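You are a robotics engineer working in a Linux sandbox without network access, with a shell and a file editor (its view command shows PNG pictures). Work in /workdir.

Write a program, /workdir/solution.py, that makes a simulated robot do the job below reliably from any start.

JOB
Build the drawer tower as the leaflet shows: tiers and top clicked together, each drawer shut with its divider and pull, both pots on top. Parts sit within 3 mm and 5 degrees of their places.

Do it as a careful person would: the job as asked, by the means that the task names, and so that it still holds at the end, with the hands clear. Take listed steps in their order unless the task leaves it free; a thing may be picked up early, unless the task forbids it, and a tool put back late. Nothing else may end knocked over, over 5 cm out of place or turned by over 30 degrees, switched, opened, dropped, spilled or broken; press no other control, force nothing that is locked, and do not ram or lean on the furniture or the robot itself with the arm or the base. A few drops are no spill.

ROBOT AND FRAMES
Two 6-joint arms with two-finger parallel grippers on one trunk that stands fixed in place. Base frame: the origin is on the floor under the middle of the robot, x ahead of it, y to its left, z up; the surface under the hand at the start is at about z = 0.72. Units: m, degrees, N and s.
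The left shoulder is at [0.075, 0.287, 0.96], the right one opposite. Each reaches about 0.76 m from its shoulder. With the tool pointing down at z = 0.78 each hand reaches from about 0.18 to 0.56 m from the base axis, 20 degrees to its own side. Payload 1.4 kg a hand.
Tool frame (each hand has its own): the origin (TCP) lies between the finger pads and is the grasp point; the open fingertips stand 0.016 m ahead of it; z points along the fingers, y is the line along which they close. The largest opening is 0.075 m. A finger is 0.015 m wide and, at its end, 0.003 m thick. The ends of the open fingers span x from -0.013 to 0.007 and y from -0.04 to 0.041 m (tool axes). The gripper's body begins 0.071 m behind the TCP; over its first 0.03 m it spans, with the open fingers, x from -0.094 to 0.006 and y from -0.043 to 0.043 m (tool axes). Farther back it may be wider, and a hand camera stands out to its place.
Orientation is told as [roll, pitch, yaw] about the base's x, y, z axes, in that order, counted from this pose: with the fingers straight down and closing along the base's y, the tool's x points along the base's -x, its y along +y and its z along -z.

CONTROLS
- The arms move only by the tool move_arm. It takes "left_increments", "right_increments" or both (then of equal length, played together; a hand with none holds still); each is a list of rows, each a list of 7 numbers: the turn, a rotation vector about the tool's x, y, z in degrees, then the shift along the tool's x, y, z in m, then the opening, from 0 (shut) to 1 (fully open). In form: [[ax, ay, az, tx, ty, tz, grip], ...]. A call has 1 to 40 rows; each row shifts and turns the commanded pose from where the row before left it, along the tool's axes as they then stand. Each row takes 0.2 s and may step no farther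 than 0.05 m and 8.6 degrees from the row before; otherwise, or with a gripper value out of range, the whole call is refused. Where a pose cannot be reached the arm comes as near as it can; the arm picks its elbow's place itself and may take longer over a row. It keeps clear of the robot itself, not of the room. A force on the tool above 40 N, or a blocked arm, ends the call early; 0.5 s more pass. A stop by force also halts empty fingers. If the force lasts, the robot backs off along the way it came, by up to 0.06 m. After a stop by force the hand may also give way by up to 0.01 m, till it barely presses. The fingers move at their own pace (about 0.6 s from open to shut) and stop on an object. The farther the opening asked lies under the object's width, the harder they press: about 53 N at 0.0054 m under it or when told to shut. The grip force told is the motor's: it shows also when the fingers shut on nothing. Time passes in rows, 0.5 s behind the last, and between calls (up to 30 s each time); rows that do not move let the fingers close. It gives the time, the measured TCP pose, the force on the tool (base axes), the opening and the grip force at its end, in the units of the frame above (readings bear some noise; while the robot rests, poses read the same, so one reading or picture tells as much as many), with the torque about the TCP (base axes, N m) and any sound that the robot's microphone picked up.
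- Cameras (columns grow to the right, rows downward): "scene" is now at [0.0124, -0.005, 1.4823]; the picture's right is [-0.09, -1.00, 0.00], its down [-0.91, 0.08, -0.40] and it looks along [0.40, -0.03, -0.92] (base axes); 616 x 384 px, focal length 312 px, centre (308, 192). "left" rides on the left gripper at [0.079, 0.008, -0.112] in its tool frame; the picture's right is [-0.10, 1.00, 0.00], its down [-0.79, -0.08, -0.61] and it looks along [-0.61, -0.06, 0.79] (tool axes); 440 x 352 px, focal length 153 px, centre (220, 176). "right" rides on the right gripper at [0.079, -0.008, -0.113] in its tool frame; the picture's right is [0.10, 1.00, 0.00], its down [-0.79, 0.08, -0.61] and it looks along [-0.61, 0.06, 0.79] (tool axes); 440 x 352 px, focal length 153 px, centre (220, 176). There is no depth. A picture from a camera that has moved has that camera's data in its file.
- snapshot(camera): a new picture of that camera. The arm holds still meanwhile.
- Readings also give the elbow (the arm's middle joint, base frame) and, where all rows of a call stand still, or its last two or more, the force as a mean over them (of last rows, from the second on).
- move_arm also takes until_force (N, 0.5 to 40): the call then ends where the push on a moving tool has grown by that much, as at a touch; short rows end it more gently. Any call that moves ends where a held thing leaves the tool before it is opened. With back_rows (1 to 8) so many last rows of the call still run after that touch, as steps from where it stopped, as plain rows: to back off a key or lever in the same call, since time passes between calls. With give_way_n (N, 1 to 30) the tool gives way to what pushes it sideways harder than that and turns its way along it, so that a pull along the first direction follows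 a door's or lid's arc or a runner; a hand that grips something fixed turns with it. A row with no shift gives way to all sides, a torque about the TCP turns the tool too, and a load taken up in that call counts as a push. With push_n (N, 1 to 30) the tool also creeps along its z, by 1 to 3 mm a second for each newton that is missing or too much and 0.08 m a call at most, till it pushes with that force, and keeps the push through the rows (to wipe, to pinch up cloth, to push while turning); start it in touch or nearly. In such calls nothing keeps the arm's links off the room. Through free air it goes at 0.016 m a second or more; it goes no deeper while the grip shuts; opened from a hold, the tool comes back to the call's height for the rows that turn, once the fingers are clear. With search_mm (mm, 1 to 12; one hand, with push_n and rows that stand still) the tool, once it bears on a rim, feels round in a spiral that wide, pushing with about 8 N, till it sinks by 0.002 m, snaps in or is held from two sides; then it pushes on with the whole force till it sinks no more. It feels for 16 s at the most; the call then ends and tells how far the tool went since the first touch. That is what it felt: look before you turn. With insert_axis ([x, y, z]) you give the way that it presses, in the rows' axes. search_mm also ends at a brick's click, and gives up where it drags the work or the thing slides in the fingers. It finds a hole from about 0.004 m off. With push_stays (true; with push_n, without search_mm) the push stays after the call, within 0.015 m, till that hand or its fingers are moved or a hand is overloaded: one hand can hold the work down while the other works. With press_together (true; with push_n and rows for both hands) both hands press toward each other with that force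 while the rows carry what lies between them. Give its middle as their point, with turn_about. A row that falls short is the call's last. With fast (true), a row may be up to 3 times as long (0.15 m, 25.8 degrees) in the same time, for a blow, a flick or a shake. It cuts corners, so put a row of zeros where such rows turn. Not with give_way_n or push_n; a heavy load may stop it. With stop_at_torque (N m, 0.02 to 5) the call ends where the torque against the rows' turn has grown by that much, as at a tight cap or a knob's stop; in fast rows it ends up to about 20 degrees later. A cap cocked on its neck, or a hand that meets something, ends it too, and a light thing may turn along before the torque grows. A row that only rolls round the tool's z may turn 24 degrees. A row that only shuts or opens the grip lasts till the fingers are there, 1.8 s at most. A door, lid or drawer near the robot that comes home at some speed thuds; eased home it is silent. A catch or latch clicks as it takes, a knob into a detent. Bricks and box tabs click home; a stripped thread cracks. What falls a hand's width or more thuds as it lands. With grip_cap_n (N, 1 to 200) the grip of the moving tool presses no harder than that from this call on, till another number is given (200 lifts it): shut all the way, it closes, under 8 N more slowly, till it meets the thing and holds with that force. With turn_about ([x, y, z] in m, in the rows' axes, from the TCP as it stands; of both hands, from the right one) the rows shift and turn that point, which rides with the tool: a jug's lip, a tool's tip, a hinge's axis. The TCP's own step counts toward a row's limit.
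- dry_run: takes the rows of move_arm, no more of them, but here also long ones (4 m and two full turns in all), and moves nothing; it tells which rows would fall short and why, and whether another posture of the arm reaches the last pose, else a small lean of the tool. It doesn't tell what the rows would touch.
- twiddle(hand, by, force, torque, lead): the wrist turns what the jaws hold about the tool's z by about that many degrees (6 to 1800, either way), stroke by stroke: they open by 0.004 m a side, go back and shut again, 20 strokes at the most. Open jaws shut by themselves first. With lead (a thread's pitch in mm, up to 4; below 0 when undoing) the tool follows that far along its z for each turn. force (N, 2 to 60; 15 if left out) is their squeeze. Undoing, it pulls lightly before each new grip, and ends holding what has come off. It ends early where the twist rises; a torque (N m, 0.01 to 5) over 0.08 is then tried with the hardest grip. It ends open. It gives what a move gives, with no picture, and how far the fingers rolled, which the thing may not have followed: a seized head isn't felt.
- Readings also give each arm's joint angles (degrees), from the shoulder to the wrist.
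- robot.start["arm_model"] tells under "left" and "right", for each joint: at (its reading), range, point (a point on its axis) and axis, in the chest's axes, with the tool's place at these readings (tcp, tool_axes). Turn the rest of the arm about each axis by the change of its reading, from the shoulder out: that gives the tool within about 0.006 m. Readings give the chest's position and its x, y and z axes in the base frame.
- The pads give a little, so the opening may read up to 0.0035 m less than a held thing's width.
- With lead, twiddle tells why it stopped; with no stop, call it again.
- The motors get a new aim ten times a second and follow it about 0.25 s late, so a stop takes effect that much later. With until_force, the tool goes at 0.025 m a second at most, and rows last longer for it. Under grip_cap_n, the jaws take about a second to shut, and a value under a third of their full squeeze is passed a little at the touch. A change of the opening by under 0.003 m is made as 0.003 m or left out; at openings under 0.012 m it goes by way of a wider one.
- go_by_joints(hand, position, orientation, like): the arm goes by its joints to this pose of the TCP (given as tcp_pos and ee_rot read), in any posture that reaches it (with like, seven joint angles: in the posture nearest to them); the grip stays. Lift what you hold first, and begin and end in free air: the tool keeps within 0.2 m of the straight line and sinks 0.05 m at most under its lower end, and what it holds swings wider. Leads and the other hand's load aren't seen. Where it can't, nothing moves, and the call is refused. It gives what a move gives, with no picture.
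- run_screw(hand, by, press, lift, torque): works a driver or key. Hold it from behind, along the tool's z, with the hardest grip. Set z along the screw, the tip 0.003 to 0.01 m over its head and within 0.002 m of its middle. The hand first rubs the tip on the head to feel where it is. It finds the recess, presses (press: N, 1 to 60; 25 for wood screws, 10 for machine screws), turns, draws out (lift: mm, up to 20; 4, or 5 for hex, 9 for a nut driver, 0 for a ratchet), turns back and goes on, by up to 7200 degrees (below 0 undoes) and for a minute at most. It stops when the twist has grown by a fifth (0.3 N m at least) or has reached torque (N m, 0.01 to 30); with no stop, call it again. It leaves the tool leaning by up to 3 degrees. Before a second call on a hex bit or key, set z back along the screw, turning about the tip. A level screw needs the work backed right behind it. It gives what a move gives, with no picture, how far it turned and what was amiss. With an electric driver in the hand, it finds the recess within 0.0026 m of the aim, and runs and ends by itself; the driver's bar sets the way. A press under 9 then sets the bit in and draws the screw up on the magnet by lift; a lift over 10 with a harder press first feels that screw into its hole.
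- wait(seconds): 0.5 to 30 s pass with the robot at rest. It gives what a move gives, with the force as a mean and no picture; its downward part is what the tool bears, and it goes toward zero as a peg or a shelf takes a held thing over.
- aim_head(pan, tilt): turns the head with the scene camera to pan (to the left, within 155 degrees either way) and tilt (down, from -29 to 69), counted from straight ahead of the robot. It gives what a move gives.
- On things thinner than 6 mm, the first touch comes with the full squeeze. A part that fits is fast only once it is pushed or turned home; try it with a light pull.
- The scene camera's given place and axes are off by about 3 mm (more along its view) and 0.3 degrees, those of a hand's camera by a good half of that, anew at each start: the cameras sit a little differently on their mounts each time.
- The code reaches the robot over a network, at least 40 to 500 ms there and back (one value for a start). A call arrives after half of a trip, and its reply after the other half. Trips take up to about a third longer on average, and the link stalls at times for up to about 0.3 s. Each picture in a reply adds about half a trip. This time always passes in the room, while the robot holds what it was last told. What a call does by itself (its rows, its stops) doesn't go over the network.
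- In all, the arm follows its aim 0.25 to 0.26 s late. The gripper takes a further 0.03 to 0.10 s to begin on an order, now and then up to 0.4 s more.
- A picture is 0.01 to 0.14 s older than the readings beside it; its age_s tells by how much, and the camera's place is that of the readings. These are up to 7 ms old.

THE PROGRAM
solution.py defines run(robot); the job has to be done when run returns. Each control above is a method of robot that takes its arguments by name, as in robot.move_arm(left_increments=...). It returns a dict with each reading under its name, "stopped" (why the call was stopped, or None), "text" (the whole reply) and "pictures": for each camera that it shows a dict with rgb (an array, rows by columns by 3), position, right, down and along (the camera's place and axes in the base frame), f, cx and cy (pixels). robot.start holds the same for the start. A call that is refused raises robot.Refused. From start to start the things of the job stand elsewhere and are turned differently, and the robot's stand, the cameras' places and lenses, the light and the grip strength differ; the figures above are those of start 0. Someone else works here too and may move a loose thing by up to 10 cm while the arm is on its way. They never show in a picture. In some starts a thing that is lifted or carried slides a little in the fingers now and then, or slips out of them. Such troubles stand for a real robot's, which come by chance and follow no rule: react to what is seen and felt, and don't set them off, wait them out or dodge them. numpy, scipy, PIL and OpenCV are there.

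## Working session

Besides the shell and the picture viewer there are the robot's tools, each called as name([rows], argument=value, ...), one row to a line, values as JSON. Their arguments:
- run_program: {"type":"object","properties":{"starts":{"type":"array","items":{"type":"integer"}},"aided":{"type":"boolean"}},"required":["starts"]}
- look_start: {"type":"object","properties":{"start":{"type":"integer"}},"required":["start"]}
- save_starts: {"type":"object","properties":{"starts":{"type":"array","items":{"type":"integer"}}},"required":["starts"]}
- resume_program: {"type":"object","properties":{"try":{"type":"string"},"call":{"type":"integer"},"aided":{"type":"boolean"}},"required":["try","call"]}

Start 0 reads:
clock: 0.0
left_tcp_pos: [0.2605, 0.0794, 1.007]
left_ee_rot: [-0.3, 0.1, -0.2]
left_wrist_force: [0.0, 0.6, 0.2]
left_wrist_torque: [0.0, -0.01, 0.01]
left_gripper_width: 0.0749
left_grasp_force: 0.1
left_joint angles: [41.9, 12.8, 0.0, 84.3, 82.8, 89.7, 41.7]
left_elbow: [0.118, 0.248, 1.217]
right_tcp_pos: [0.358, -0.166, 0.9525]
right_ee_rot: [0.1, 0.0, 0.0]
right_wrist_force: [-0.6, 0.0, 0.5]
right_wrist_torque: [0.01, 0.02, -0.02]
right_gripper_width: 0.0749
right_grasp_force: 0.1
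right_joint angles: [21.4, 21.1, 0.0, 85.7, 73.2, 89.9, 21.3]
right_elbow: [0.167, -0.2582, 1.2061]
chest position: [-0.0001, -0.0001, 0.9599]
chest axes: [[1.0, 0.0, 0.0], [0.0, 1.0, 0.0], [0.0, 0.0, 1.0]]
head pan, tilt: [-5.0, 66.6]
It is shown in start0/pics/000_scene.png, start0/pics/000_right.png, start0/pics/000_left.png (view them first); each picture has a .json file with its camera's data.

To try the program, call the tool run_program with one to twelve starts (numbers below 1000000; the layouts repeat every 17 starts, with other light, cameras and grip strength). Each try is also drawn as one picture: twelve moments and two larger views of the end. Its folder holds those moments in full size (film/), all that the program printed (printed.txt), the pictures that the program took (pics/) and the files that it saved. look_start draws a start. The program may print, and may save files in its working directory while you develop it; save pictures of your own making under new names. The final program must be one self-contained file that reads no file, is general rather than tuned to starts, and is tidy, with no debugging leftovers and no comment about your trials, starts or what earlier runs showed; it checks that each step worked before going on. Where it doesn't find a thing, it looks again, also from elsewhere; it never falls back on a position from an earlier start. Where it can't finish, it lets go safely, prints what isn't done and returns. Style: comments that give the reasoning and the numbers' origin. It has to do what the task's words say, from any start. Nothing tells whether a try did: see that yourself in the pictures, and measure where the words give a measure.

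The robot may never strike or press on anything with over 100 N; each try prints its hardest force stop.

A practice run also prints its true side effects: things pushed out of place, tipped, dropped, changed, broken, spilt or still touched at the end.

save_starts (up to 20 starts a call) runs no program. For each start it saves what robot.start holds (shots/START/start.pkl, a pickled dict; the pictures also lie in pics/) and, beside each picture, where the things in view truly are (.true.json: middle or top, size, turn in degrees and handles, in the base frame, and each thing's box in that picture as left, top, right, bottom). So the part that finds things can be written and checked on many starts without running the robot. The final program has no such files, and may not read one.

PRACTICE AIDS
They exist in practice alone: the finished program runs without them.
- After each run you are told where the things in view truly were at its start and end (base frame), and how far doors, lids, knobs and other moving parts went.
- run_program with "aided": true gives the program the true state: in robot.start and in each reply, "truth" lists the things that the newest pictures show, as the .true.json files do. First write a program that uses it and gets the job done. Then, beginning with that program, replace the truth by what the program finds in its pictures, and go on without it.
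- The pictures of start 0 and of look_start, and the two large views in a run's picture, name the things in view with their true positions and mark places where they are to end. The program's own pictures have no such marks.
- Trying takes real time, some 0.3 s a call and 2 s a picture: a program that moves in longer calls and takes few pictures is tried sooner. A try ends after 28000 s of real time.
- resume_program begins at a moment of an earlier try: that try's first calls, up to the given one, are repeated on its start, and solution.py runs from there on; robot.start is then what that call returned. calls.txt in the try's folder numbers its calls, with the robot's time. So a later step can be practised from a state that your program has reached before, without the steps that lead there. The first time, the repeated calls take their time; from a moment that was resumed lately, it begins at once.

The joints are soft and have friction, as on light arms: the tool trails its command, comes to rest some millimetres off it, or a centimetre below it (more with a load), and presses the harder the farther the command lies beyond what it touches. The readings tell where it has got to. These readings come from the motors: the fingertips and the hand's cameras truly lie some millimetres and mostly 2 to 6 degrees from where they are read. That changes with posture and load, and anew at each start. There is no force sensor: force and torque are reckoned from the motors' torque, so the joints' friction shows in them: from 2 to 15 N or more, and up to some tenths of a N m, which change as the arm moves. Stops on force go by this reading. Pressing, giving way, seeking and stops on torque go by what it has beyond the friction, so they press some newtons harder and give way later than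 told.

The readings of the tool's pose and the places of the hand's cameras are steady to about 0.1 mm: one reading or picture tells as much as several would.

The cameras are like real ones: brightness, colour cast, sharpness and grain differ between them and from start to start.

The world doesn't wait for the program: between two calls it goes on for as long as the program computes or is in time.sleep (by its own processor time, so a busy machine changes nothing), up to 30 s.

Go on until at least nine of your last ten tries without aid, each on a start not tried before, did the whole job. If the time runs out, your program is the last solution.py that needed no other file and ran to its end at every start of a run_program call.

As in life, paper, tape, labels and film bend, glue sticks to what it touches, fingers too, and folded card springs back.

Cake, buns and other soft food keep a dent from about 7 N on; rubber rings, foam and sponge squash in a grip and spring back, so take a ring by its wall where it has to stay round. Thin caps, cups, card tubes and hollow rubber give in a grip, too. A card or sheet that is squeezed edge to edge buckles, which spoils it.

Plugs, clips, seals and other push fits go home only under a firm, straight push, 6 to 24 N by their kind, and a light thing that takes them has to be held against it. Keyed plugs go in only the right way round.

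```bash
cd /workdir; ls -laR . | head -100; nproc; free -g; python3 -V; pip list 2>/dev/null
```

```text
.:
total 16
drwxr-xr-x  4 agent agent 4096 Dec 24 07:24 .
drwxr-xr-x 22 root  root  4096 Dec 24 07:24 ..
drwxr-xr-x  2 agent agent 4096 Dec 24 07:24 pics
drwxr-xr-x  3 agent agent 4096 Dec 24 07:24 start0

./pics:
total 8
drwxr-xr-x 2 agent agent 4096 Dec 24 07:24 .
drwxr-xr-x 4 agent agent 4096 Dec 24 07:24 ..

./start0:
total 12
drwxr-xr-x 3 agent agent 4096 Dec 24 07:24 .
drwxr-xr-x 4 agent agent 4096 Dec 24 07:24 ..
drwxr-xr-x 2 agent agent 4096 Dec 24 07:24 pics

./start0/pics:
total 892
drwxr-xr-x 2 agent agent   4096 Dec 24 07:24 .
drwxr-xr-x 3 agent agent   4096 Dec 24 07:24 ..
-rw-r--r-- 1 agent agent    198 Jan  1  1970 000_left.json
-rw-r--r-- 1 agent agent 277087 Jan  1  1970 000_left.png
-rw-r--r-- 1 agent agent    198 Jan  1  1970 000_right.json
-rw-r--r-- 1 agent agent 261029 Jan  1  1970 000_right.png
-rw-r--r-- 1 agent agent    199 Jan  1  1970 000_scene.json
-rw-r--r-- 1 agent agent 351138 Jan  1  1970 000_scene.png
2
               total        used        free      shared  buff/cache   available
Mem:               3           0           3           0           0           3
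Swap:              0           0           0
Python 3.13.15
```

View /workdir/start0/pics/000_scene.png

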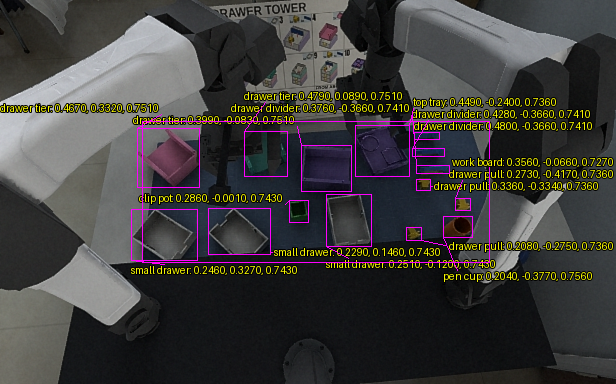

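View /workdir/start0/pics/000_right.png

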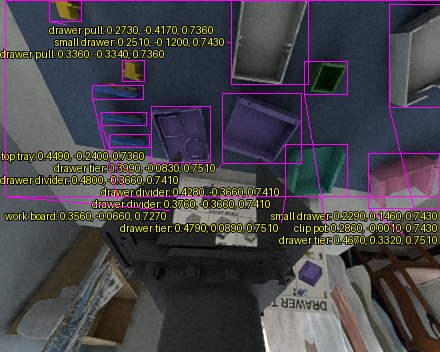

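View /workdir/start0/pics/000_left.png

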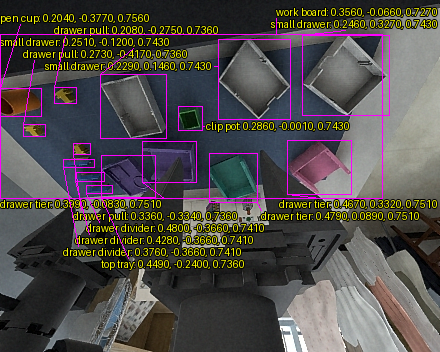

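save_starts(starts=[0,1,2,3,4,5,6,7,8,9,10,11,12,13,14,15,16])

```text
shots/0: start.pkl, pics/000_scene.true.json, pics/000_right.true.json, pics/000_left.true.json
shots/1: start.pkl, pics/000_scene.true.json, pics/000_right.true.json, pics/000_left.true.json
shots/2: start.pkl, pics/000_scene.true.json, pics/000_right.true.json, pics/000_left.true.json
shots/3: start.pkl, pics/000_scene.true.json, pics/000_right.true.json, pics/000_left.true.json
shots/4: start.pkl, pics/000_scene.true.json, pics/000_right.true.json, pics/000_left.true.json
shots/5: start.pkl, pics/000_scene.true.json, pics/000_right.true.json, pics/000_left.true.json
shots/6: start.pkl, pics/000_scene.true.json, pics/000_right.true.json, pics/000_left.true.json
shots/7: start.pkl, pics/000_scene.true.json, pics/000_right.true.json, pics/000_left.true.json
shots/8: start.pkl, pics/000_scene.true.json, pics/000_right.true.json, pics/000_left.true.json
shots/9: start.pkl, pics/000_scene.true.json, pics/000_right.true.json, pics/000_left.true.json
shots/10: start.pkl, pics/000_scene.true.json, pics/000_right.true.json, pics/000_left.true.json
shots/11: start.pkl, pics/000_scene.true.json, pics/000_right.true.json, pics/000_left.true.json
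shots/12: start.pkl, pics/000_scene.true.json, pics/000_right.true.json, pics/000_left.true.json
shots/13: start.pkl, pics/000_scene.true.json, pics/000_right.true.json, pics/000_left.true.json
shots/14: start.pkl, pics/000_scene.true.json, pics/000_right.true.json, pics/000_left.true.json
shots/15: start.pkl, pics/000_scene.true.json, pics/000_right.true.json, pics/000_left.true.json
shots/16: start.pkl, pics/000_scene.true.json, pics/000_right.true.json, pics/000_left.true.json
```

```bash
cd /workdir; cat start0/pics/*.json; python3 -c "
import numpy, scipy, cv2, PIL
print(numpy.__version__, scipy.__version__, cv2.__version__, PIL.__version__)"; which gcc g++ cc clang; python3 -c "import matplotlib" ; python3 -c "import numba"; python3 -c "import torch"; python3 -c "import sklearn"
```

```text
{"position": [0.1819, 0.0882, 1.1196], "right": [0.1002, 0.995, -0.0047], "down": [0.7883, -0.0766, 0.6105], "along": [0.607, -0.0649, -0.7921], "f": 153.0, "cx": 220.0, "cy": 176.0, "age_s": 0.041}{"position": [0.279, -0.1737, 1.0648], "right": [-0.0985, 0.9952, 0.0025], "down": [0.7877, 0.0765, 0.6114], "along": [0.6081, 0.0621, -0.7913], "f": 153.0, "cx": 220.0, "cy": 176.0, "age_s": 0.029}{"position": [0.0124, -0.005, 1.4823], "right": [-0.0864, -0.9963, 0.0], "down": [-0.9145, 0.0793, -0.3967], "along": [0.3952, -0.0343, -0.9179], "f": 311.9, "cx": 308.0, "cy": 192.0, "age_s": 0.036}2.3.5 1.16.1 4.12.0 12.3.0which: no gcc in (/usr/local/sbin:/usr/local/bin:/usr/sbin:/usr/bin:/sbin:/bin)
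which: no g++ in (/usr/local/sbin:/usr/local/bin:/usr/sbin:/usr/bin:/sbin:/bin)
which: no cc in (/usr/local/sbin:/usr/local/bin:/usr/sbin:/usr/bin:/sbin:/bin)
which: no clang in (/usr/local/sbin:/usr/local/bin:/usr/sbin:/usr/bin:/sbin:/bin)
Traceback (most recent call last):
  File "<string>", line 1, in <module>
    import matplotlib
ModuleNotFoundError: No module named 'matplotlib'
Traceback (most recent call last):
  File "<string>", line 1, in <module>
    import numba
ModuleNotFoundError: No module named 'numba'
Traceback (most recent call last):
  File "<string>", line 1, in <module>
    import torch
ModuleNotFoundError: No module named 'torch'
Traceback (most recent call last):
  File "<string>", line 1, in <module>
    import sklearn
ModuleNotFoundError: No module named 'sklearn'
```

```bash
cd /workdir; ls -R shots/0; cat shots/0/pics/000_scene.true.json; python3 -c "
import pickle
d=pickle.load(open('shots/0/start.pkl','rb'))
for k,v in d.items():
    if k=='pictures':
        for c,p in v.items(): print(c,{a:(b if a!='rgb' else b.shape) for a,b in p.items()})
    else: print(k,v)
"
```

```text
shots/0:
pics
start.pkl

shots/0/pics:
000_left.json
000_left.png
000_left.true.json
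000_right.json
000_right.png
000_right.true.json
000_scene.json
000_scene.png
000_scene.true.json
{"time_s": 0.0, "things": [{"name": "drawer tier", "centre": [0.399, -0.083, 0.751], "size": [0.104, 0.124, 0.05], "yaw": -9.0, "tilt": 0, "foot_top_z": [0.726, 0.776], "box": [301, 145, 351, 191]}, {"name": "drawer pull", "centre": [0.336, -0.334, 0.736], "size": [0.03, 0.024, 0.02], "yaw": -94.0, "tilt": 0, "foot_top_z": [0.726, 0.745], "box": [416, 179, 430, 190]}, {"name": "small drawer", "centre": [0.229, 0.146, 0.743], "size": [0.085, 0.119, 0.035], "yaw": 134.0, "tilt": 0, "foot_top_z": [0.726, 0.761], "box": [208, 208, 270, 254]}, {"name": "drawer divider", "centre": [0.48, -0.366, 0.741], "size": [0.078, 0.003, 0.03], "yaw": -90.0, "tilt": 0, "foot_top_z": [0.726, 0.756], "box": [414, 132, 439, 139]}, {"name": "drawer pull", "centre": [0.273, -0.417, 0.736], "size": [0.03, 0.024, 0.02], "yaw": 90.0, "tilt": 0, "foot_top_z": [0.726, 0.745], "box": [455, 198, 470, 210]}, {"name": "small drawer", "centre": [0.251, -0.12, 0.743], "size": [0.085, 0.119, 0.035], "yaw": -86.0, "tilt": 0, "foot_top_z": [0.726, 0.761], "box": [326, 194, 371, 246]}, {"name": "drawer divider", "centre": [0.428, -0.366, 0.741], "size": [0.078, 0.003, 0.03], "yaw": -90.0, "tilt": 0, "foot_top_z": [0.726, 0.756], "box": [412, 148, 444, 156]}, {"name": "drawer divider", "centre": [0.376, -0.366, 0.741], "size": [0.078, 0.003, 0.03], "yaw": -90.0, "tilt": 0, "foot_top_z": [0.726, 0.756], "box": [416, 165, 449, 173]}, {"name": "drawer pull", "centre": [0.208, -0.275, 0.736], "size": [0.03, 0.024, 0.02], "yaw": 106.0, "tilt": 0, "foot_top_z": [0.726, 0.745], "box": [406, 227, 421, 240]}, {"name": "small drawer", "centre": [0.246, 0.327, 0.743], "size": [0.085, 0.119, 0.035], "yaw": -35.0, "tilt": 0,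 "foot_top_z": [0.726, 0.761], "box": [131, 209, 197, 260]}, {"name": "pen cup", "centre": [0.204, -0.377, 0.756], "size": [0.044, 0.044, 0.06], "yaw": -73.0, "tilt": 0, "foot_top_z": [0.726, 0.786], "box": [443, 216, 472, 237]}, {"name": "clip pot", "centre": [0.286, -0.001, 0.743], "size": [0.04, 0.04, 0.034], "yaw": 94.0, "tilt": 0, "foot_top_z": [0.726, 0.76], "box": [289, 200, 308, 222]}, {"name": "drawer tier", "centre": [0.467, 0.332, 0.751], "size": [0.104, 0.124, 0.05], "yaw": 136.0, "tilt": 0, "foot_top_z": [0.726, 0.776], "box": [137, 128, 199, 187]}, {"name": "drawer tier", "centre": [0.479, 0.089, 0.751], "size": [0.104, 0.124, 0.05], "yaw": -70.0, "tilt": 0, "foot_top_z": [0.726, 0.776], "box": [244, 131, 287, 176]}, {"name": "top tray", "centre": [0.449, -0.24, 0.736], "size": [0.104, 0.124, 0.021], "yaw": -74.0, "tilt": 0, "foot_top_z": [0.726, 0.747], "box": [355, 125, 409, 176]}, {"name": "work board", "centre": [0.356, -0.066, 0.727], "size": [0.9, 0.35, 0.015], "yaw": -90.0, "tilt": 0, "foot_top_z": [0.72, 0.735], "box": [142, 121, 489, 262]}]}stopped None
text clock: 0.0
left_tcp_pos: [0.2605, 0.0794, 1.007]
left_ee_rot: [-0.3, 0.1, -0.2]
left_wrist_force: [0.0, 0.6, 0.2]
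left_wrist_torque: [0.0, -0.01, 0.01]
left_gripper_width: 0.0749
left_grasp_force: 0.1
left_joint angles: [41.9, 12.8, 0.0, 84.3, 82.8, 89.7, 41.7]
left_elbow: [0.118, 0.248, 1.217]
right_tcp_pos: [0.358, -0.166, 0.9525]
right_ee_rot: [0.1, 0.0, 0.0]
right_wrist_force: [-0.6, 0.0, 0.5]
right_wrist_torque: [0.01, 0.02, -0.02]
right_gripper_width: 0.0749
right_grasp_force: 0.1
right_joint angles: [21.4, 21.1, 0.0, 85.7, 73.2, 89.9, 21.3]
right_elbow: [0.167, -0.2582, 1.2061]
chest position: [-0.0001, -0.0001, 0.9599]
chest axes: [[1.0, 0.0, 0.0], [0.0, 1.0, 0.0], [0.0, 0.0, 1.0]]
head pan, tilt: [-5.0, 66.6]
clock 0.0
left_tcp_pos [0.2605, 0.0794, 1.007]
left_ee_rot [-0.3, 0.1, -0.2]
left_wrist_force [0.0, 0.6, 0.2]
left_wrist_torque [0.0, -0.01, 0.01]
left_gripper_width 0.0749
left_grasp_force 0.1
left_joint angles [41.9, 12.8, 0.0, 84.3, 82.8, 89.7, 41.7]
left_elbow [0.118, 0.248, 1.217]
right_tcp_pos [0.358, -0.166, 0.9525]
right_ee_rot [0.1, 0.0, 0.0]
right_wrist_force [-0.6, 0.0, 0.5]
right_wrist_torque [0.01, 0.02, -0.02]
right_gripper_width 0.0749
right_grasp_force 0.1
right_joint angles [21.4, 21.1, 0.0, 85.7, 73.2, 89.9, 21.3]
right_elbow [0.167, -0.2582, 1.2061]
chest position [-0.0001, -0.0001, 0.9599]
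chest axes [[1.0, 0.0, 0.0], [0.0, 1.0, 0.0], [0.0, 0.0, 1.0]]
head pan, tilt [-5.0, 66.6]
scene {'position': array([ 0.0124, -0.005 ,  1.4823]), 'right': array([-0.0864, -0.9963,  0.    ]), 'down': array([-0.9145,  0.0793, -0.3967]), 'along': array([ 0.3952, -0.0343, -0.9179]), 'f': 311.9, 'cx': 308.0, 'cy': 192.0, 'age_s': 0.036, 'rgb': (384, 616, 3)}
right {'position': array([ 0.279 , -0.1737,  1.0648]), 'right': array([-0.0985,  0.9952,  0.0025]), 'down': array([0.7877, 0.0765, 0.6114]), 'along': array([ 0.6081,  0.0621, -0.7913]), 'f': 153.0, 'cx': 220.0, 'cy': 176.0, 'age_s': 0.029, 'rgb': (352, 440, 3)}
left {'position': array([0.1819, 0.0882, 1.1196]), 'right': array([ 0.1002,  0.995 , -0.0047]), 'down': array([ 0.7883, -0.0766,  0.6105]), 'along': array([ 0.607 , -0.0649, -0.7921]), 'f': 153.0, 'cx': 220.0, 'cy': 176.0, 'age_s': 0.041, 'rgb': (352, 440, 3)}
arm_model {'left': {'at': [41.93, 12.76, 0.0, 84.27, 82.83, 89.7, 41.74], 'range': [[-148.0, 173.0], [-88.0, 118.0], [0.0, 0.0], [2.0, 175.0], [-88.0, 88.0], [2.0, 178.0], [-118.0, 118.0]], 'point': [[0.06, 0.3, -0.0409], [0.0749, 0.2866, 0.0], [0.0749, 0.2866, 0.0], [0.1182, 0.2477, 0.2575], [0.3046, 0.0803, 0.2871], [0.3341, 0.0538, 0.2132], [0.3047, 0.08, 0.1778]], 'axis': [[0.0, 0.0, -1.0], [0.6682, 0.744, 0.0], [0.0, 0.0, 0.0], [0.6682, 0.744, 0.0], [0.6682, 0.744, 0.0], [0.744, -0.6682, 0.0025], [0.0016, 0.0056, 1.0]], 'slides': [False, False, False, False, False, False, False], 'tcp': [0.2605, 0.0794, 0.0468], 'tool_axes': [[-1.0, 0.0033, 0.0016], [0.0033, 1.0, -0.0056], [-0.0016, -0.0056, -1.0]]}, 'right': {'at': [21.36, 21.13, 0.0, 85.66, 73.21, 89.92, 21.33], 'range': [[-148.0, 173.0], [-88.0, 118.0], [0.0, 0.0], [2.0, 175.0], [-88.0, 88.0], [2.0, 178.0], [-118.0, 118.0]], 'point': [[0.06, -0.3, -0.0409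], [0.0786, -0.2927, 0.0], [0.0786, -0.2927, 0.0], [0.1673, -0.258, 0.2462], [0.4018, -0.1663, 0.2329], [0.4386, -0.1519, 0.1589], [0.4018, -0.1662, 0.1236]], 'axis': [[0.0, 0.0, 1.0], [-0.3643, 0.9313, 0.0], [0.0, 0.0, 0.0], [-0.3643, 0.9313, 0.0], [-0.3643, 0.9313, 0.0], [-0.9313, -0.3643, 0.0001], [-0.0005, 0.0012, -1.0]], 'slides': [False, False, False, False, False, False, False], 'tcp': [0.3578, -0.1661, -0.0074], 'tool_axes': [[-1.0, -0.0006, 0.0005], [-0.0006, 1.0, 0.0012], [-0.0005, 0.0012, -1.0]]}}
```

```bash
cd /workdir; mkdir -p v; python3 -c "
import pickle,cv2,numpy as np
d=pickle.load(open('shots/0/start.pkl','rb'))
for c,p in d['pictures'].items():
    im=p['rgb'][:,:,::-1]
    cv2.imwrite(f'v/s0_{c}.png',cv2.resize(im,None,fx=3,fy=3,interpolation=cv2.INTER_CUBIC))
"; python3 - <<'E'
import json
for s in range(17):
    import glob
    seen={}
    for f in glob.glob(f'/workdir/shots/{s}/pics/*.true.json'):
        for t in json.load(open(f))['things']:
            seen[(t['name'],tuple(t['centre']))]=t
    print('---',s)
    for k in sorted(seen):
        t=seen[k]
        print('  ',t['name'],t['centre'],t['size'],t['yaw'],t['tilt'],t['foot_top_z'], {a:b for a,b in t.items() if a not in('name','centre','size','yaw','tilt','foot_top_z','box')} or '')
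    if s>=5: break
E
```

```text
--- 0
   clip pot [0.286, -0.001, 0.743] [0.04, 0.04, 0.034] 94.0 0 [0.726, 0.76] 
   drawer divider [0.376, -0.366, 0.741] [0.078, 0.003, 0.03] -90.0 0 [0.726, 0.756] 
   drawer divider [0.428, -0.366, 0.741] [0.078, 0.003, 0.03] -90.0 0 [0.726, 0.756] 
   drawer divider [0.48, -0.366, 0.741] [0.078, 0.003, 0.03] -90.0 0 [0.726, 0.756] 
   drawer pull [0.208, -0.275, 0.736] [0.03, 0.024, 0.02] 106.0 0 [0.726, 0.745] 
   drawer pull [0.273, -0.417, 0.736] [0.03, 0.024, 0.02] 90.0 0 [0.726, 0.745] 
   drawer pull [0.336, -0.334, 0.736] [0.03, 0.024, 0.02] -94.0 0 [0.726, 0.745] 
   drawer tier [0.399, -0.083, 0.751] [0.104, 0.124, 0.05] -9.0 0 [0.726, 0.776] 
   drawer tier [0.467, 0.332, 0.751] [0.104, 0.124, 0.05] 136.0 0 [0.726, 0.776] 
   drawer tier [0.479, 0.089, 0.751] [0.104, 0.124, 0.05] -70.0 0 [0.726, 0.776] 
   pen cup [0.204, -0.377, 0.756] [0.044, 0.044, 0.06] -73.0 0 [0.726, 0.786] 
   small drawer [0.229, 0.146, 0.743] [0.085, 0.119, 0.035] 134.0 0 [0.726, 0.761] 
   small drawer [0.246, 0.327, 0.743] [0.085, 0.119, 0.035] -35.0 0 [0.726, 0.761] 
   small drawer [0.251, -0.12, 0.743] [0.085, 0.119, 0.035] -86.0 0 [0.726, 0.761] 
   top tray [0.449, -0.24, 0.736] [0.104, 0.124, 0.021] -74.0 0 [0.726, 0.747] 
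   work board [0.356, -0.066, 0.727] [0.9, 0.35, 0.015] -90.0 0 [0.72, 0.735] 
--- 1
   clip pot [0.31, 0.048, 0.743] [0.04, 0.04, 0.034] 12.0 0 [0.726, 0.76] 
   drawer divider [0.387, -0.325, 0.741] [0.078, 0.003, 0.03] -89.0 0 [0.726, 0.756] 
   drawer divider [0.439, -0.324, 0.741] [0.078, 0.003, 0.03] -89.0 0 [0.726, 0.756] 
   drawer divider [0.491, -0.323, 0.741] [0.078, 0.003, 0.03] -89.0 0 [0.726, 0.756] 
   drawer pull [0.199, -0.228, 0.736] [0.03, 0.024, 0.02] -104.0 0 [0.726, 0.745] 
   drawer pull [0.296, -0.273, 0.736] [0.03, 0.024, 0.02] 97.0 0 [0.726, 0.745] 
   drawer pull [0.308, -0.373, 0.736] [0.03, 0.024, 0.02] 168.0 0 [0.726, 0.745] 
   drawer tier [0.428, -0.024, 0.751] [0.104, 0.124, 0.05] -89.0 0 [0.726, 0.776] 
   drawer tier [0.466, 0.338, 0.751] [0.104, 0.124, 0.05] 29.0 0 [0.726, 0.776] 
   drawer tier [0.492, 0.112, 0.751] [0.104, 0.124, 0.05] 84.0 0 [0.726, 0.776] 
   pen cup [0.286, -0.184, 0.756] [0.044, 0.044, 0.06] -69.0 0 [0.726, 0.786] 
   small drawer [0.226, 0.316, 0.743] [0.085, 0.119, 0.035] 169.0 0 [0.726, 0.761] 
   small drawer [0.255, -0.084, 0.743] [0.085, 0.119, 0.035] -85.0 0 [0.726, 0.761] 
   small drawer [0.311, 0.165, 0.743] [0.085, 0.119, 0.035] 35.0 0 [0.726, 0.761] 
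   top tray [0.486, -0.184, 0.736] [0.104, 0.124, 0.021] 37.0 0 [0.726, 0.747] 
   work board [0.358, -0.026, 0.727] [0.9, 0.35, 0.015] -89.0 0 [0.72, 0.735] 
--- 2
   clip pot [0.358, 0.063, 0.743] [0.04, 0.04, 0.034] -79.0 0 [0.726, 0.76] 
   drawer divider [0.467, -0.295, 0.741] [0.078, 0.003, 0.03] -91.0 0 [0.726, 0.756] 
   drawer divider [0.519, -0.296, 0.741] [0.078, 0.003, 0.03] -91.0 0 [0.726, 0.756] 
   drawer divider [0.571, -0.297, 0.741] [0.078, 0.003, 0.03] -91.0 0 [0.726, 0.756] 
   drawer pull [0.291, -0.215, 0.736] [0.03, 0.024, 0.02] -63.0 0 [0.726, 0.745] 
   drawer pull [0.32, -0.308, 0.736] [0.03, 0.024, 0.02] 21.0 0 [0.726, 0.745] 
   drawer pull [0.339, -0.223, 0.736] [0.03, 0.024, 0.02] -103.0 0 [0.726, 0.745] 
   drawer tier [0.497, 0.149, 0.751] [0.104, 0.124, 0.05] 83.0 0 [0.726, 0.776] 
   drawer tier [0.522, 0.004, 0.751] [0.104, 0.124, 0.05] -91.0 0 [0.726, 0.776] 
   drawer tier [0.573, 0.354, 0.751] [0.104, 0.124, 0.05] -96.0 0 [0.726, 0.776] 
   pen cup [0.404, -0.189, 0.756] [0.044, 0.044, 0.06] -79.0 0 [0.726, 0.786] 
   small drawer [0.336, 0.172, 0.743] [0.085, 0.119, 0.035] -139.0 0 [0.726, 0.761] 
   small drawer [0.336, 0.401, 0.743] [0.085, 0.119, 0.035] 151.0 0 [0.726, 0.761] 
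   small drawer [0.346, -0.047, 0.743] [0.085, 0.119, 0.035] -87.0 0 [0.726, 0.761] 
   top tray [0.531, -0.137, 0.736] [0.104, 0.124, 0.021] -81.0 0 [0.726, 0.747] 
   work board [0.452, 0.006, 0.727] [0.9, 0.35, 0.015] -91.0 0 [0.72, 0.735] 
--- 3
   clip pot [0.358, -0.037, 0.743] [0.04, 0.04, 0.034] 63.0 0 [0.726, 0.76] 
   drawer divider [0.431, -0.38, 0.741] [0.078, 0.003, 0.03] -90.0 0 [0.726, 0.756] 
   drawer divider [0.483, -0.38, 0.741] [0.078, 0.003, 0.03] -90.0 0 [0.726, 0.756] 
   drawer divider [0.535, -0.38, 0.741] [0.078, 0.003, 0.03] -90.0 0 [0.726, 0.756] 
   drawer pull [0.286, -0.411, 0.736] [0.03, 0.024, 0.02] -28.0 0 [0.726, 0.745] 
   drawer pull [0.297, -0.324, 0.736] [0.03, 0.024, 0.02] -65.0 0 [0.726, 0.745] 
   drawer pull [0.377, -0.267, 0.736] [0.03, 0.024, 0.02] 31.0 0 [0.726, 0.745] 
   drawer tier [0.48, -0.08, 0.751] [0.104, 0.124, 0.05] -90.0 0 [0.726, 0.776] 
   drawer tier [0.495, 0.075, 0.751] [0.104, 0.124, 0.05] -86.0 0 [0.726, 0.776] 
   drawer tier [0.534, 0.246, 0.751] [0.104, 0.124, 0.05] -152.0 0 [0.726, 0.776] 
   pen cup [0.247, -0.253, 0.756] [0.044, 0.044, 0.06] 140.0 0 [0.726, 0.786] 
   small drawer [0.296, 0.156, 0.743] [0.085, 0.119, 0.035] -134.0 0 [0.726, 0.761] 
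   small drawer [0.302, 0.328, 0.743] [0.085, 0.119, 0.035] 159.0 0 [0.726, 0.761] 
   small drawer [0.305, -0.135, 0.743] [0.085, 0.119, 0.035] -86.0 0 [0.726, 0.761] 
   top tray [0.545, -0.22, 0.736] [0.104, 0.124, 0.021] -111.0 0 [0.726, 0.747] 
   work board [0.41, -0.08, 0.727] [0.9, 0.35, 0.015] -90.0 0 [0.72, 0.735] 
--- 4
   clip pot [0.299, 0.131, 0.743] [0.04, 0.04, 0.034] 88.0 0 [0.726, 0.76] 
   drawer divider [0.423, -0.219, 0.741] [0.078, 0.003, 0.03] -91.0 0 [0.726, 0.756] 
   drawer divider [0.475, -0.221, 0.741] [0.078, 0.003, 0.03] -91.0 0 [0.726, 0.756] 
   drawer divider [0.527, -0.222, 0.741] [0.078, 0.003, 0.03] -91.0 0 [0.726, 0.756] 
   drawer pull [0.239, -0.055, 0.736] [0.03, 0.024, 0.02] -156.0 0 [0.726, 0.745] 
   drawer pull [0.256, -0.254, 0.736] [0.03, 0.024, 0.02] -51.0 0 [0.726, 0.745] 
   drawer pull [0.333, -0.235, 0.736] [0.03, 0.024, 0.02] -79.0 0 [0.726, 0.745] 
   drawer tier [0.498, 0.234, 0.751] [0.104, 0.124, 0.05] -87.0 0 [0.726, 0.776] 
   drawer tier [0.514, 0.084, 0.751] [0.104, 0.124, 0.05] 82.0 0 [0.726, 0.776] 
   drawer tier [0.542, 0.411, 0.751] [0.104, 0.124, 0.05] -177.0 0 [0.726, 0.776] 
   pen cup [0.372, -0.131, 0.756] [0.044, 0.044, 0.06] -66.0 0 [0.726, 0.786] 
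   small drawer [0.303, 0.029, 0.743] [0.085, 0.119, 0.035] -87.0 0 [0.726, 0.761] 
   small drawer [0.304, 0.229, 0.743] [0.085, 0.119, 0.035] -102.0 0 [0.726, 0.761] 
   small drawer [0.346, 0.452, 0.743] [0.085, 0.119, 0.035] -41.0 0 [0.726, 0.761] 
   top tray [0.5, -0.044, 0.736] [0.104, 0.124, 0.021] -95.0 0 [0.726, 0.747] 
   work board [0.409, 0.081, 0.727] [0.9, 0.35, 0.015] -91.0 0 [0.72, 0.735] 
--- 5
   clip pot [0.291, 0.125, 0.743] [0.04, 0.04, 0.034] 93.0 0 [0.726, 0.76] 
   drawer divider [0.38, -0.27, 0.741] [0.078, 0.003, 0.03] -92.0 0 [0.726, 0.756] 
   drawer divider [0.432, -0.272, 0.741] [0.078, 0.003, 0.03] -92.0 0 [0.726, 0.756] 
   drawer divider [0.484, -0.274, 0.741] [0.078, 0.003, 0.03] -92.0 0 [0.726, 0.756] 
   drawer pull [0.264, -0.266, 0.736] [0.03, 0.024, 0.02] -2.0 0 [0.726, 0.745] 
   drawer pull [0.306, -0.29, 0.736] [0.03, 0.024, 0.02] -107.0 0 [0.726, 0.745] 
   drawer pull [0.313, -0.175, 0.736] [0.03, 0.024, 0.02] 175.0 0 [0.726, 0.745] 
   drawer tier [0.431, 0.018, 0.751] [0.104, 0.124, 0.05] 14.0 0 [0.726, 0.776] 
   drawer tier [0.46, 0.182, 0.751] [0.104, 0.124, 0.05] -88.0 0 [0.726, 0.776] 
   drawer tier [0.463, 0.406, 0.751] [0.104, 0.124, 0.05] 16.0 0 [0.726, 0.776] 
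   pen cup [0.218, -0.164, 0.756] [0.044, 0.044, 0.06] -148.0 0 [0.726, 0.786] 
   small drawer [0.254, 0.242, 0.743] [0.085, 0.119, 0.035] -9.0 0 [0.726, 0.761] 
   small drawer [0.263, -0.021, 0.743] [0.085, 0.119, 0.035] -88.0 0 [0.726, 0.761] 
   small drawer [0.287, 0.398, 0.743] [0.085, 0.119, 0.035] 63.0 0 [0.726, 0.761] 
   top tray [0.449, -0.132, 0.736] [0.104, 0.124, 0.021] -96.0 0 [0.726, 0.747] 
   work board [0.37, 0.031, 0.727] [0.9, 0.35, 0.015] -92.0 0 [0.72, 0.735] 
```

View /workdir/v/s0_scene.png

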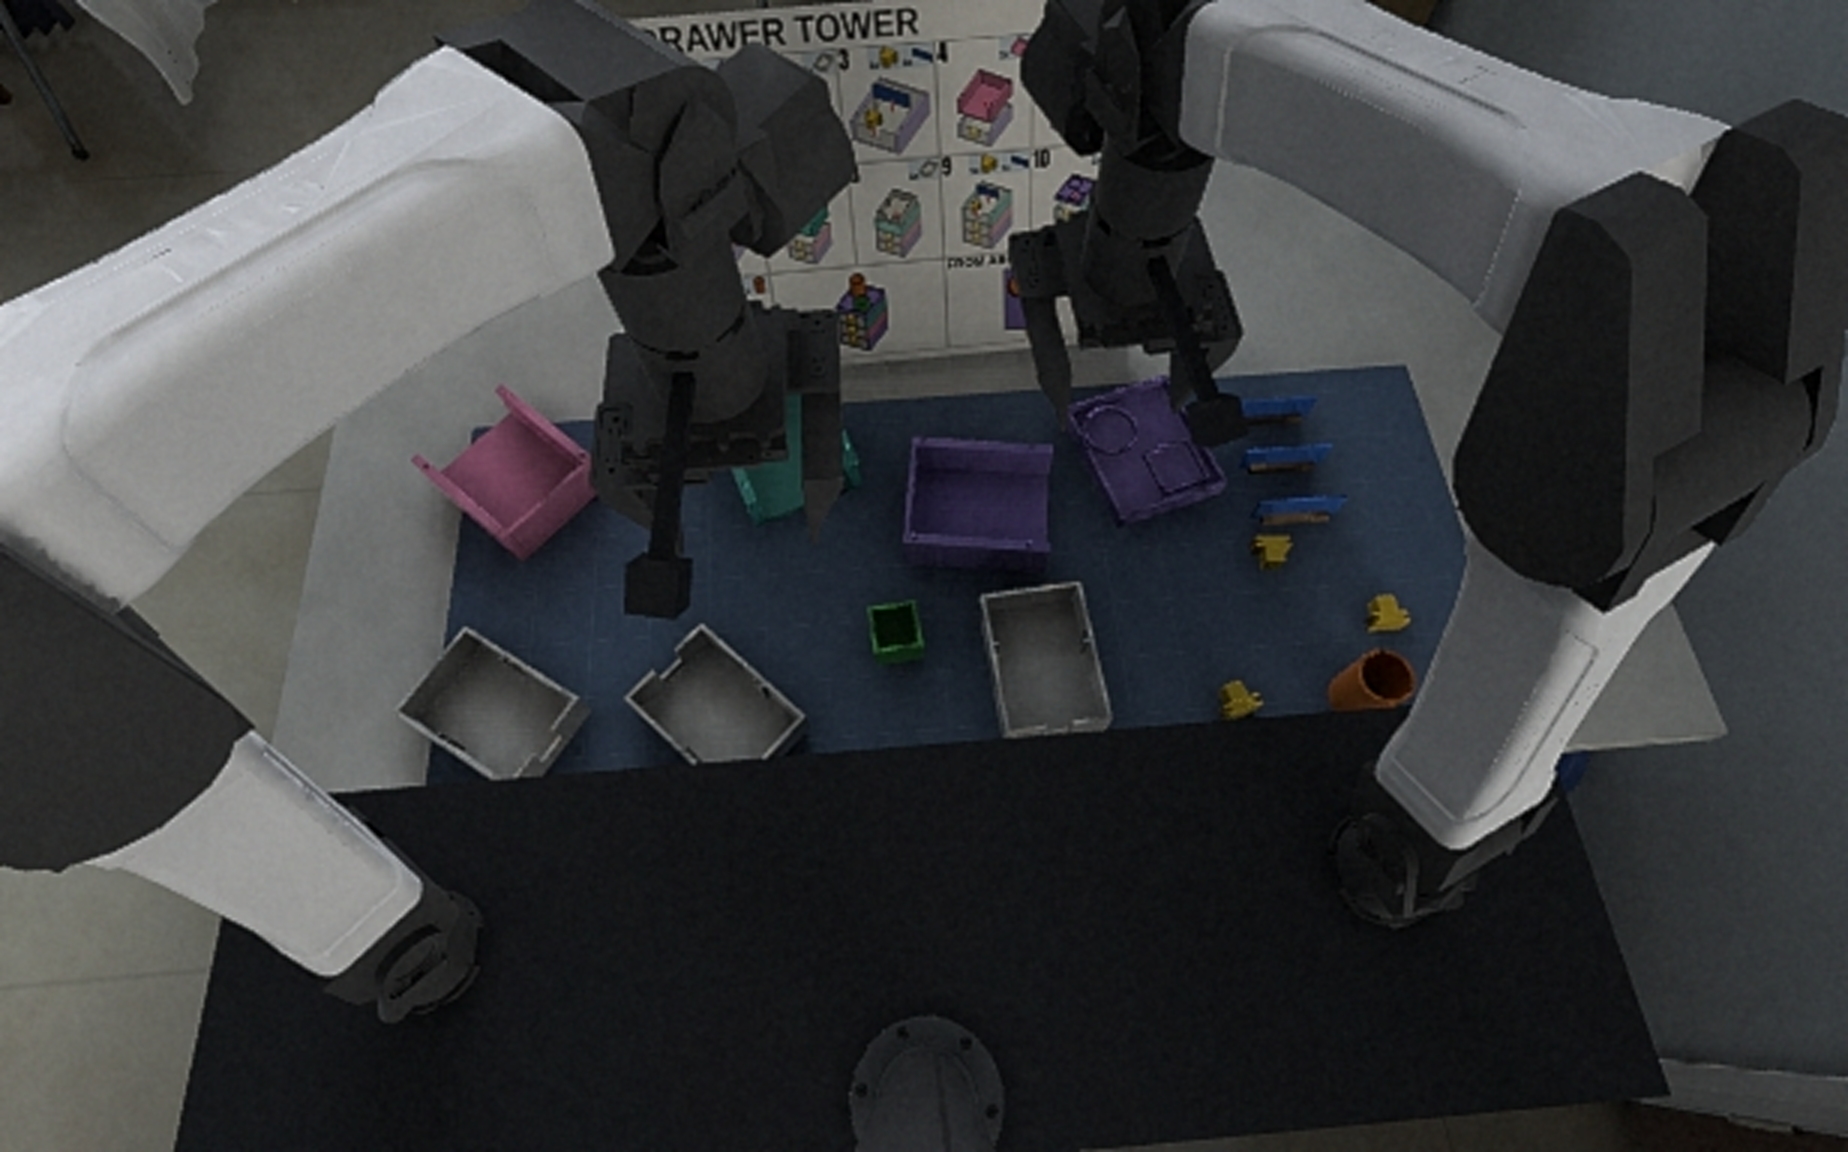

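look_start(start=1)

```text
clock: 0.0
left_tcp_pos: [0.3157, 0.1051, 0.9518]
left_ee_rot: [-0.1, 0.2, -0.3]
left_wrist_force: [-0.3, 0.2, 0.1]
left_wrist_torque: [-0.01, 0.0, 0.0]
left_gripper_width: 0.075
left_grasp_force: 0.1
left_joint angles: [33.0, 19.1, 0.0, 88.6, 72.4, 89.8, 32.7]
left_elbow: [0.149, 0.2419, 1.209]
right_tcp_pos: [0.3084, -0.1267, 0.9508]
right_ee_rot: [0.4, 0.0, 0.2]
right_wrist_force: [0.1, -0.1, 0.3]
right_wrist_torque: [0.01, 0.0, 0.02]
right_gripper_width: 0.075
right_grasp_force: 0.0
right_joint angles: [30.5, 14.9, 0.0, 94.2, 70.6, 89.7, 30.3]
right_elbow: [0.1362, -0.2551, 1.2151]
chest position: [-0.0002, 0.0001, 0.96]
chest axes: [[1.0, 0.0, 0.0], [0.0, 1.0, 0.0], [0.0, 0.0, 1.0]]
head pan, tilt: [-2.7, 65.8]
pictures: runs/002_start1/pics/000_scene.png, runs/002_start1/pics/000_right.png, runs/002_start1/pics/000_left.png
```

```bash
cd /workdir; python3 -c "
import pickle,cv2,numpy as np
ims=[]
for s in range(1,17):
    d=pickle.load(open(f'shots/{s}/start.pkl','rb'))
    ims.append(d['pictures']['scene']['rgb'][:,:,::-1])
    print(s,[ (c,p['rgb'].shape,p['f']) for c,p in d['pictures'].items()], d['head pan, tilt'], d['pictures']['scene']['position'])
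for k in range(2):
    rows=[np.hstack(ims[k*9+i*3:k*9+i*3+3]+[ims[0]*0]*(3-len(ims[k*9+i*3:k*9+i*3+3]))) for i in range(3)]
    cv2.imwrite(f'v/all{k}.png',np.vstack(rows))
"
```

```text
1 [('scene', (384, 616, 3), 293.1), ('right', (352, 440, 3), 153.0), ('left', (352, 440, 3), 153.0)] [-2.7, 65.8] [ 0.0137 -0.0028  1.4832]
2 [('scene', (384, 616, 3), 274.7), ('right', (352, 440, 3), 153.0), ('left', (352, 440, 3), 153.0)] [14.0, 64.8] [0.0131 0.0147 1.4842]
3 [('scene', (384, 616, 3), 249.6), ('right', (352, 440, 3), 153.0), ('left', (352, 440, 3), 153.0)] [-1.8, 62.9] [ 0.0172 -0.002   1.4863]
4 [('scene', (384, 616, 3), 308.1), ('right', (352, 440, 3), 153.0), ('left', (352, 440, 3), 153.0)] [9.9, 63.0] [0.0162 0.0109 1.4862]
5 [('scene', (384, 616, 3), 274.4), ('right', (352, 440, 3), 153.0), ('left', (352, 440, 3), 153.0)] [10.3, 61.7] [0.0176 0.0116 1.4875]
6 [('scene', (384, 616, 3), 252.0), ('right', (352, 440, 3), 153.0), ('left', (352, 440, 3), 153.0)] [3.4, 62.5] [0.0176 0.0038 1.4866]
7 [('scene', (384, 616, 3), 278.5), ('right', (352, 440, 3), 153.0), ('left', (352, 440, 3), 153.0)] [6.9, 65.7] [0.0134 0.0072 1.4833]
8 [('scene', (384, 616, 3), 264.4), ('right', (352, 440, 3), 153.0), ('left', (352, 440, 3), 153.0)] [-5.1, 61.5] [ 0.0186 -0.0057  1.4878]
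9 [('scene', (384, 616, 3), 231.4), ('right', (352, 440, 3), 153.0), ('left', (352, 440, 3), 153.0)] [3.7, 59.0] [0.0216 0.0044 1.4907]
10 [('scene', (384, 616, 3), 293.9), ('right', (352, 440, 3), 153.0), ('left', (352, 440, 3), 153.0)] [-0.1, 62.2] [ 1.810e-02 -2.000e-04  1.487e+00]
11 [('scene', (384, 616, 3), 300.9), ('right', (352, 440, 3), 153.0), ('left', (352, 440, 3), 153.0)] [5.4, 56.4] [0.0244 0.0067 1.4939]
12 [('scene', (384, 616, 3), 309.3), ('right', (352, 440, 3), 153.0), ('left', (352, 440, 3), 153.0)] [11.7, 62.5] [0.0164 0.0129 1.4867]
13 [('scene', (384, 616, 3), 241.6), ('right', (352, 440, 3), 153.0), ('left', (352, 440, 3), 153.0)] [3.0, 62.7] [0.0174 0.0033 1.4865]
14 [('scene', (384, 616, 3), 259.5), ('right', (352, 440, 3), 153.0), ('left', (352, 440, 3), 153.0)] [8.6, 62.5] [0.017  0.0094 1.4867]
15 [('scene', (384, 616, 3), 302.8), ('right', (352, 440, 3), 153.0), ('left', (352, 440, 3), 153.0)] [2.8, 59.1] [0.0216 0.0033 1.4906]
16 [('scene', (384, 616, 3), 251.0), ('right', (352, 440, 3), 153.0), ('left', (352, 440, 3), 153.0)] [22.3, 63.1] [0.0123 0.0239 1.4861]
```

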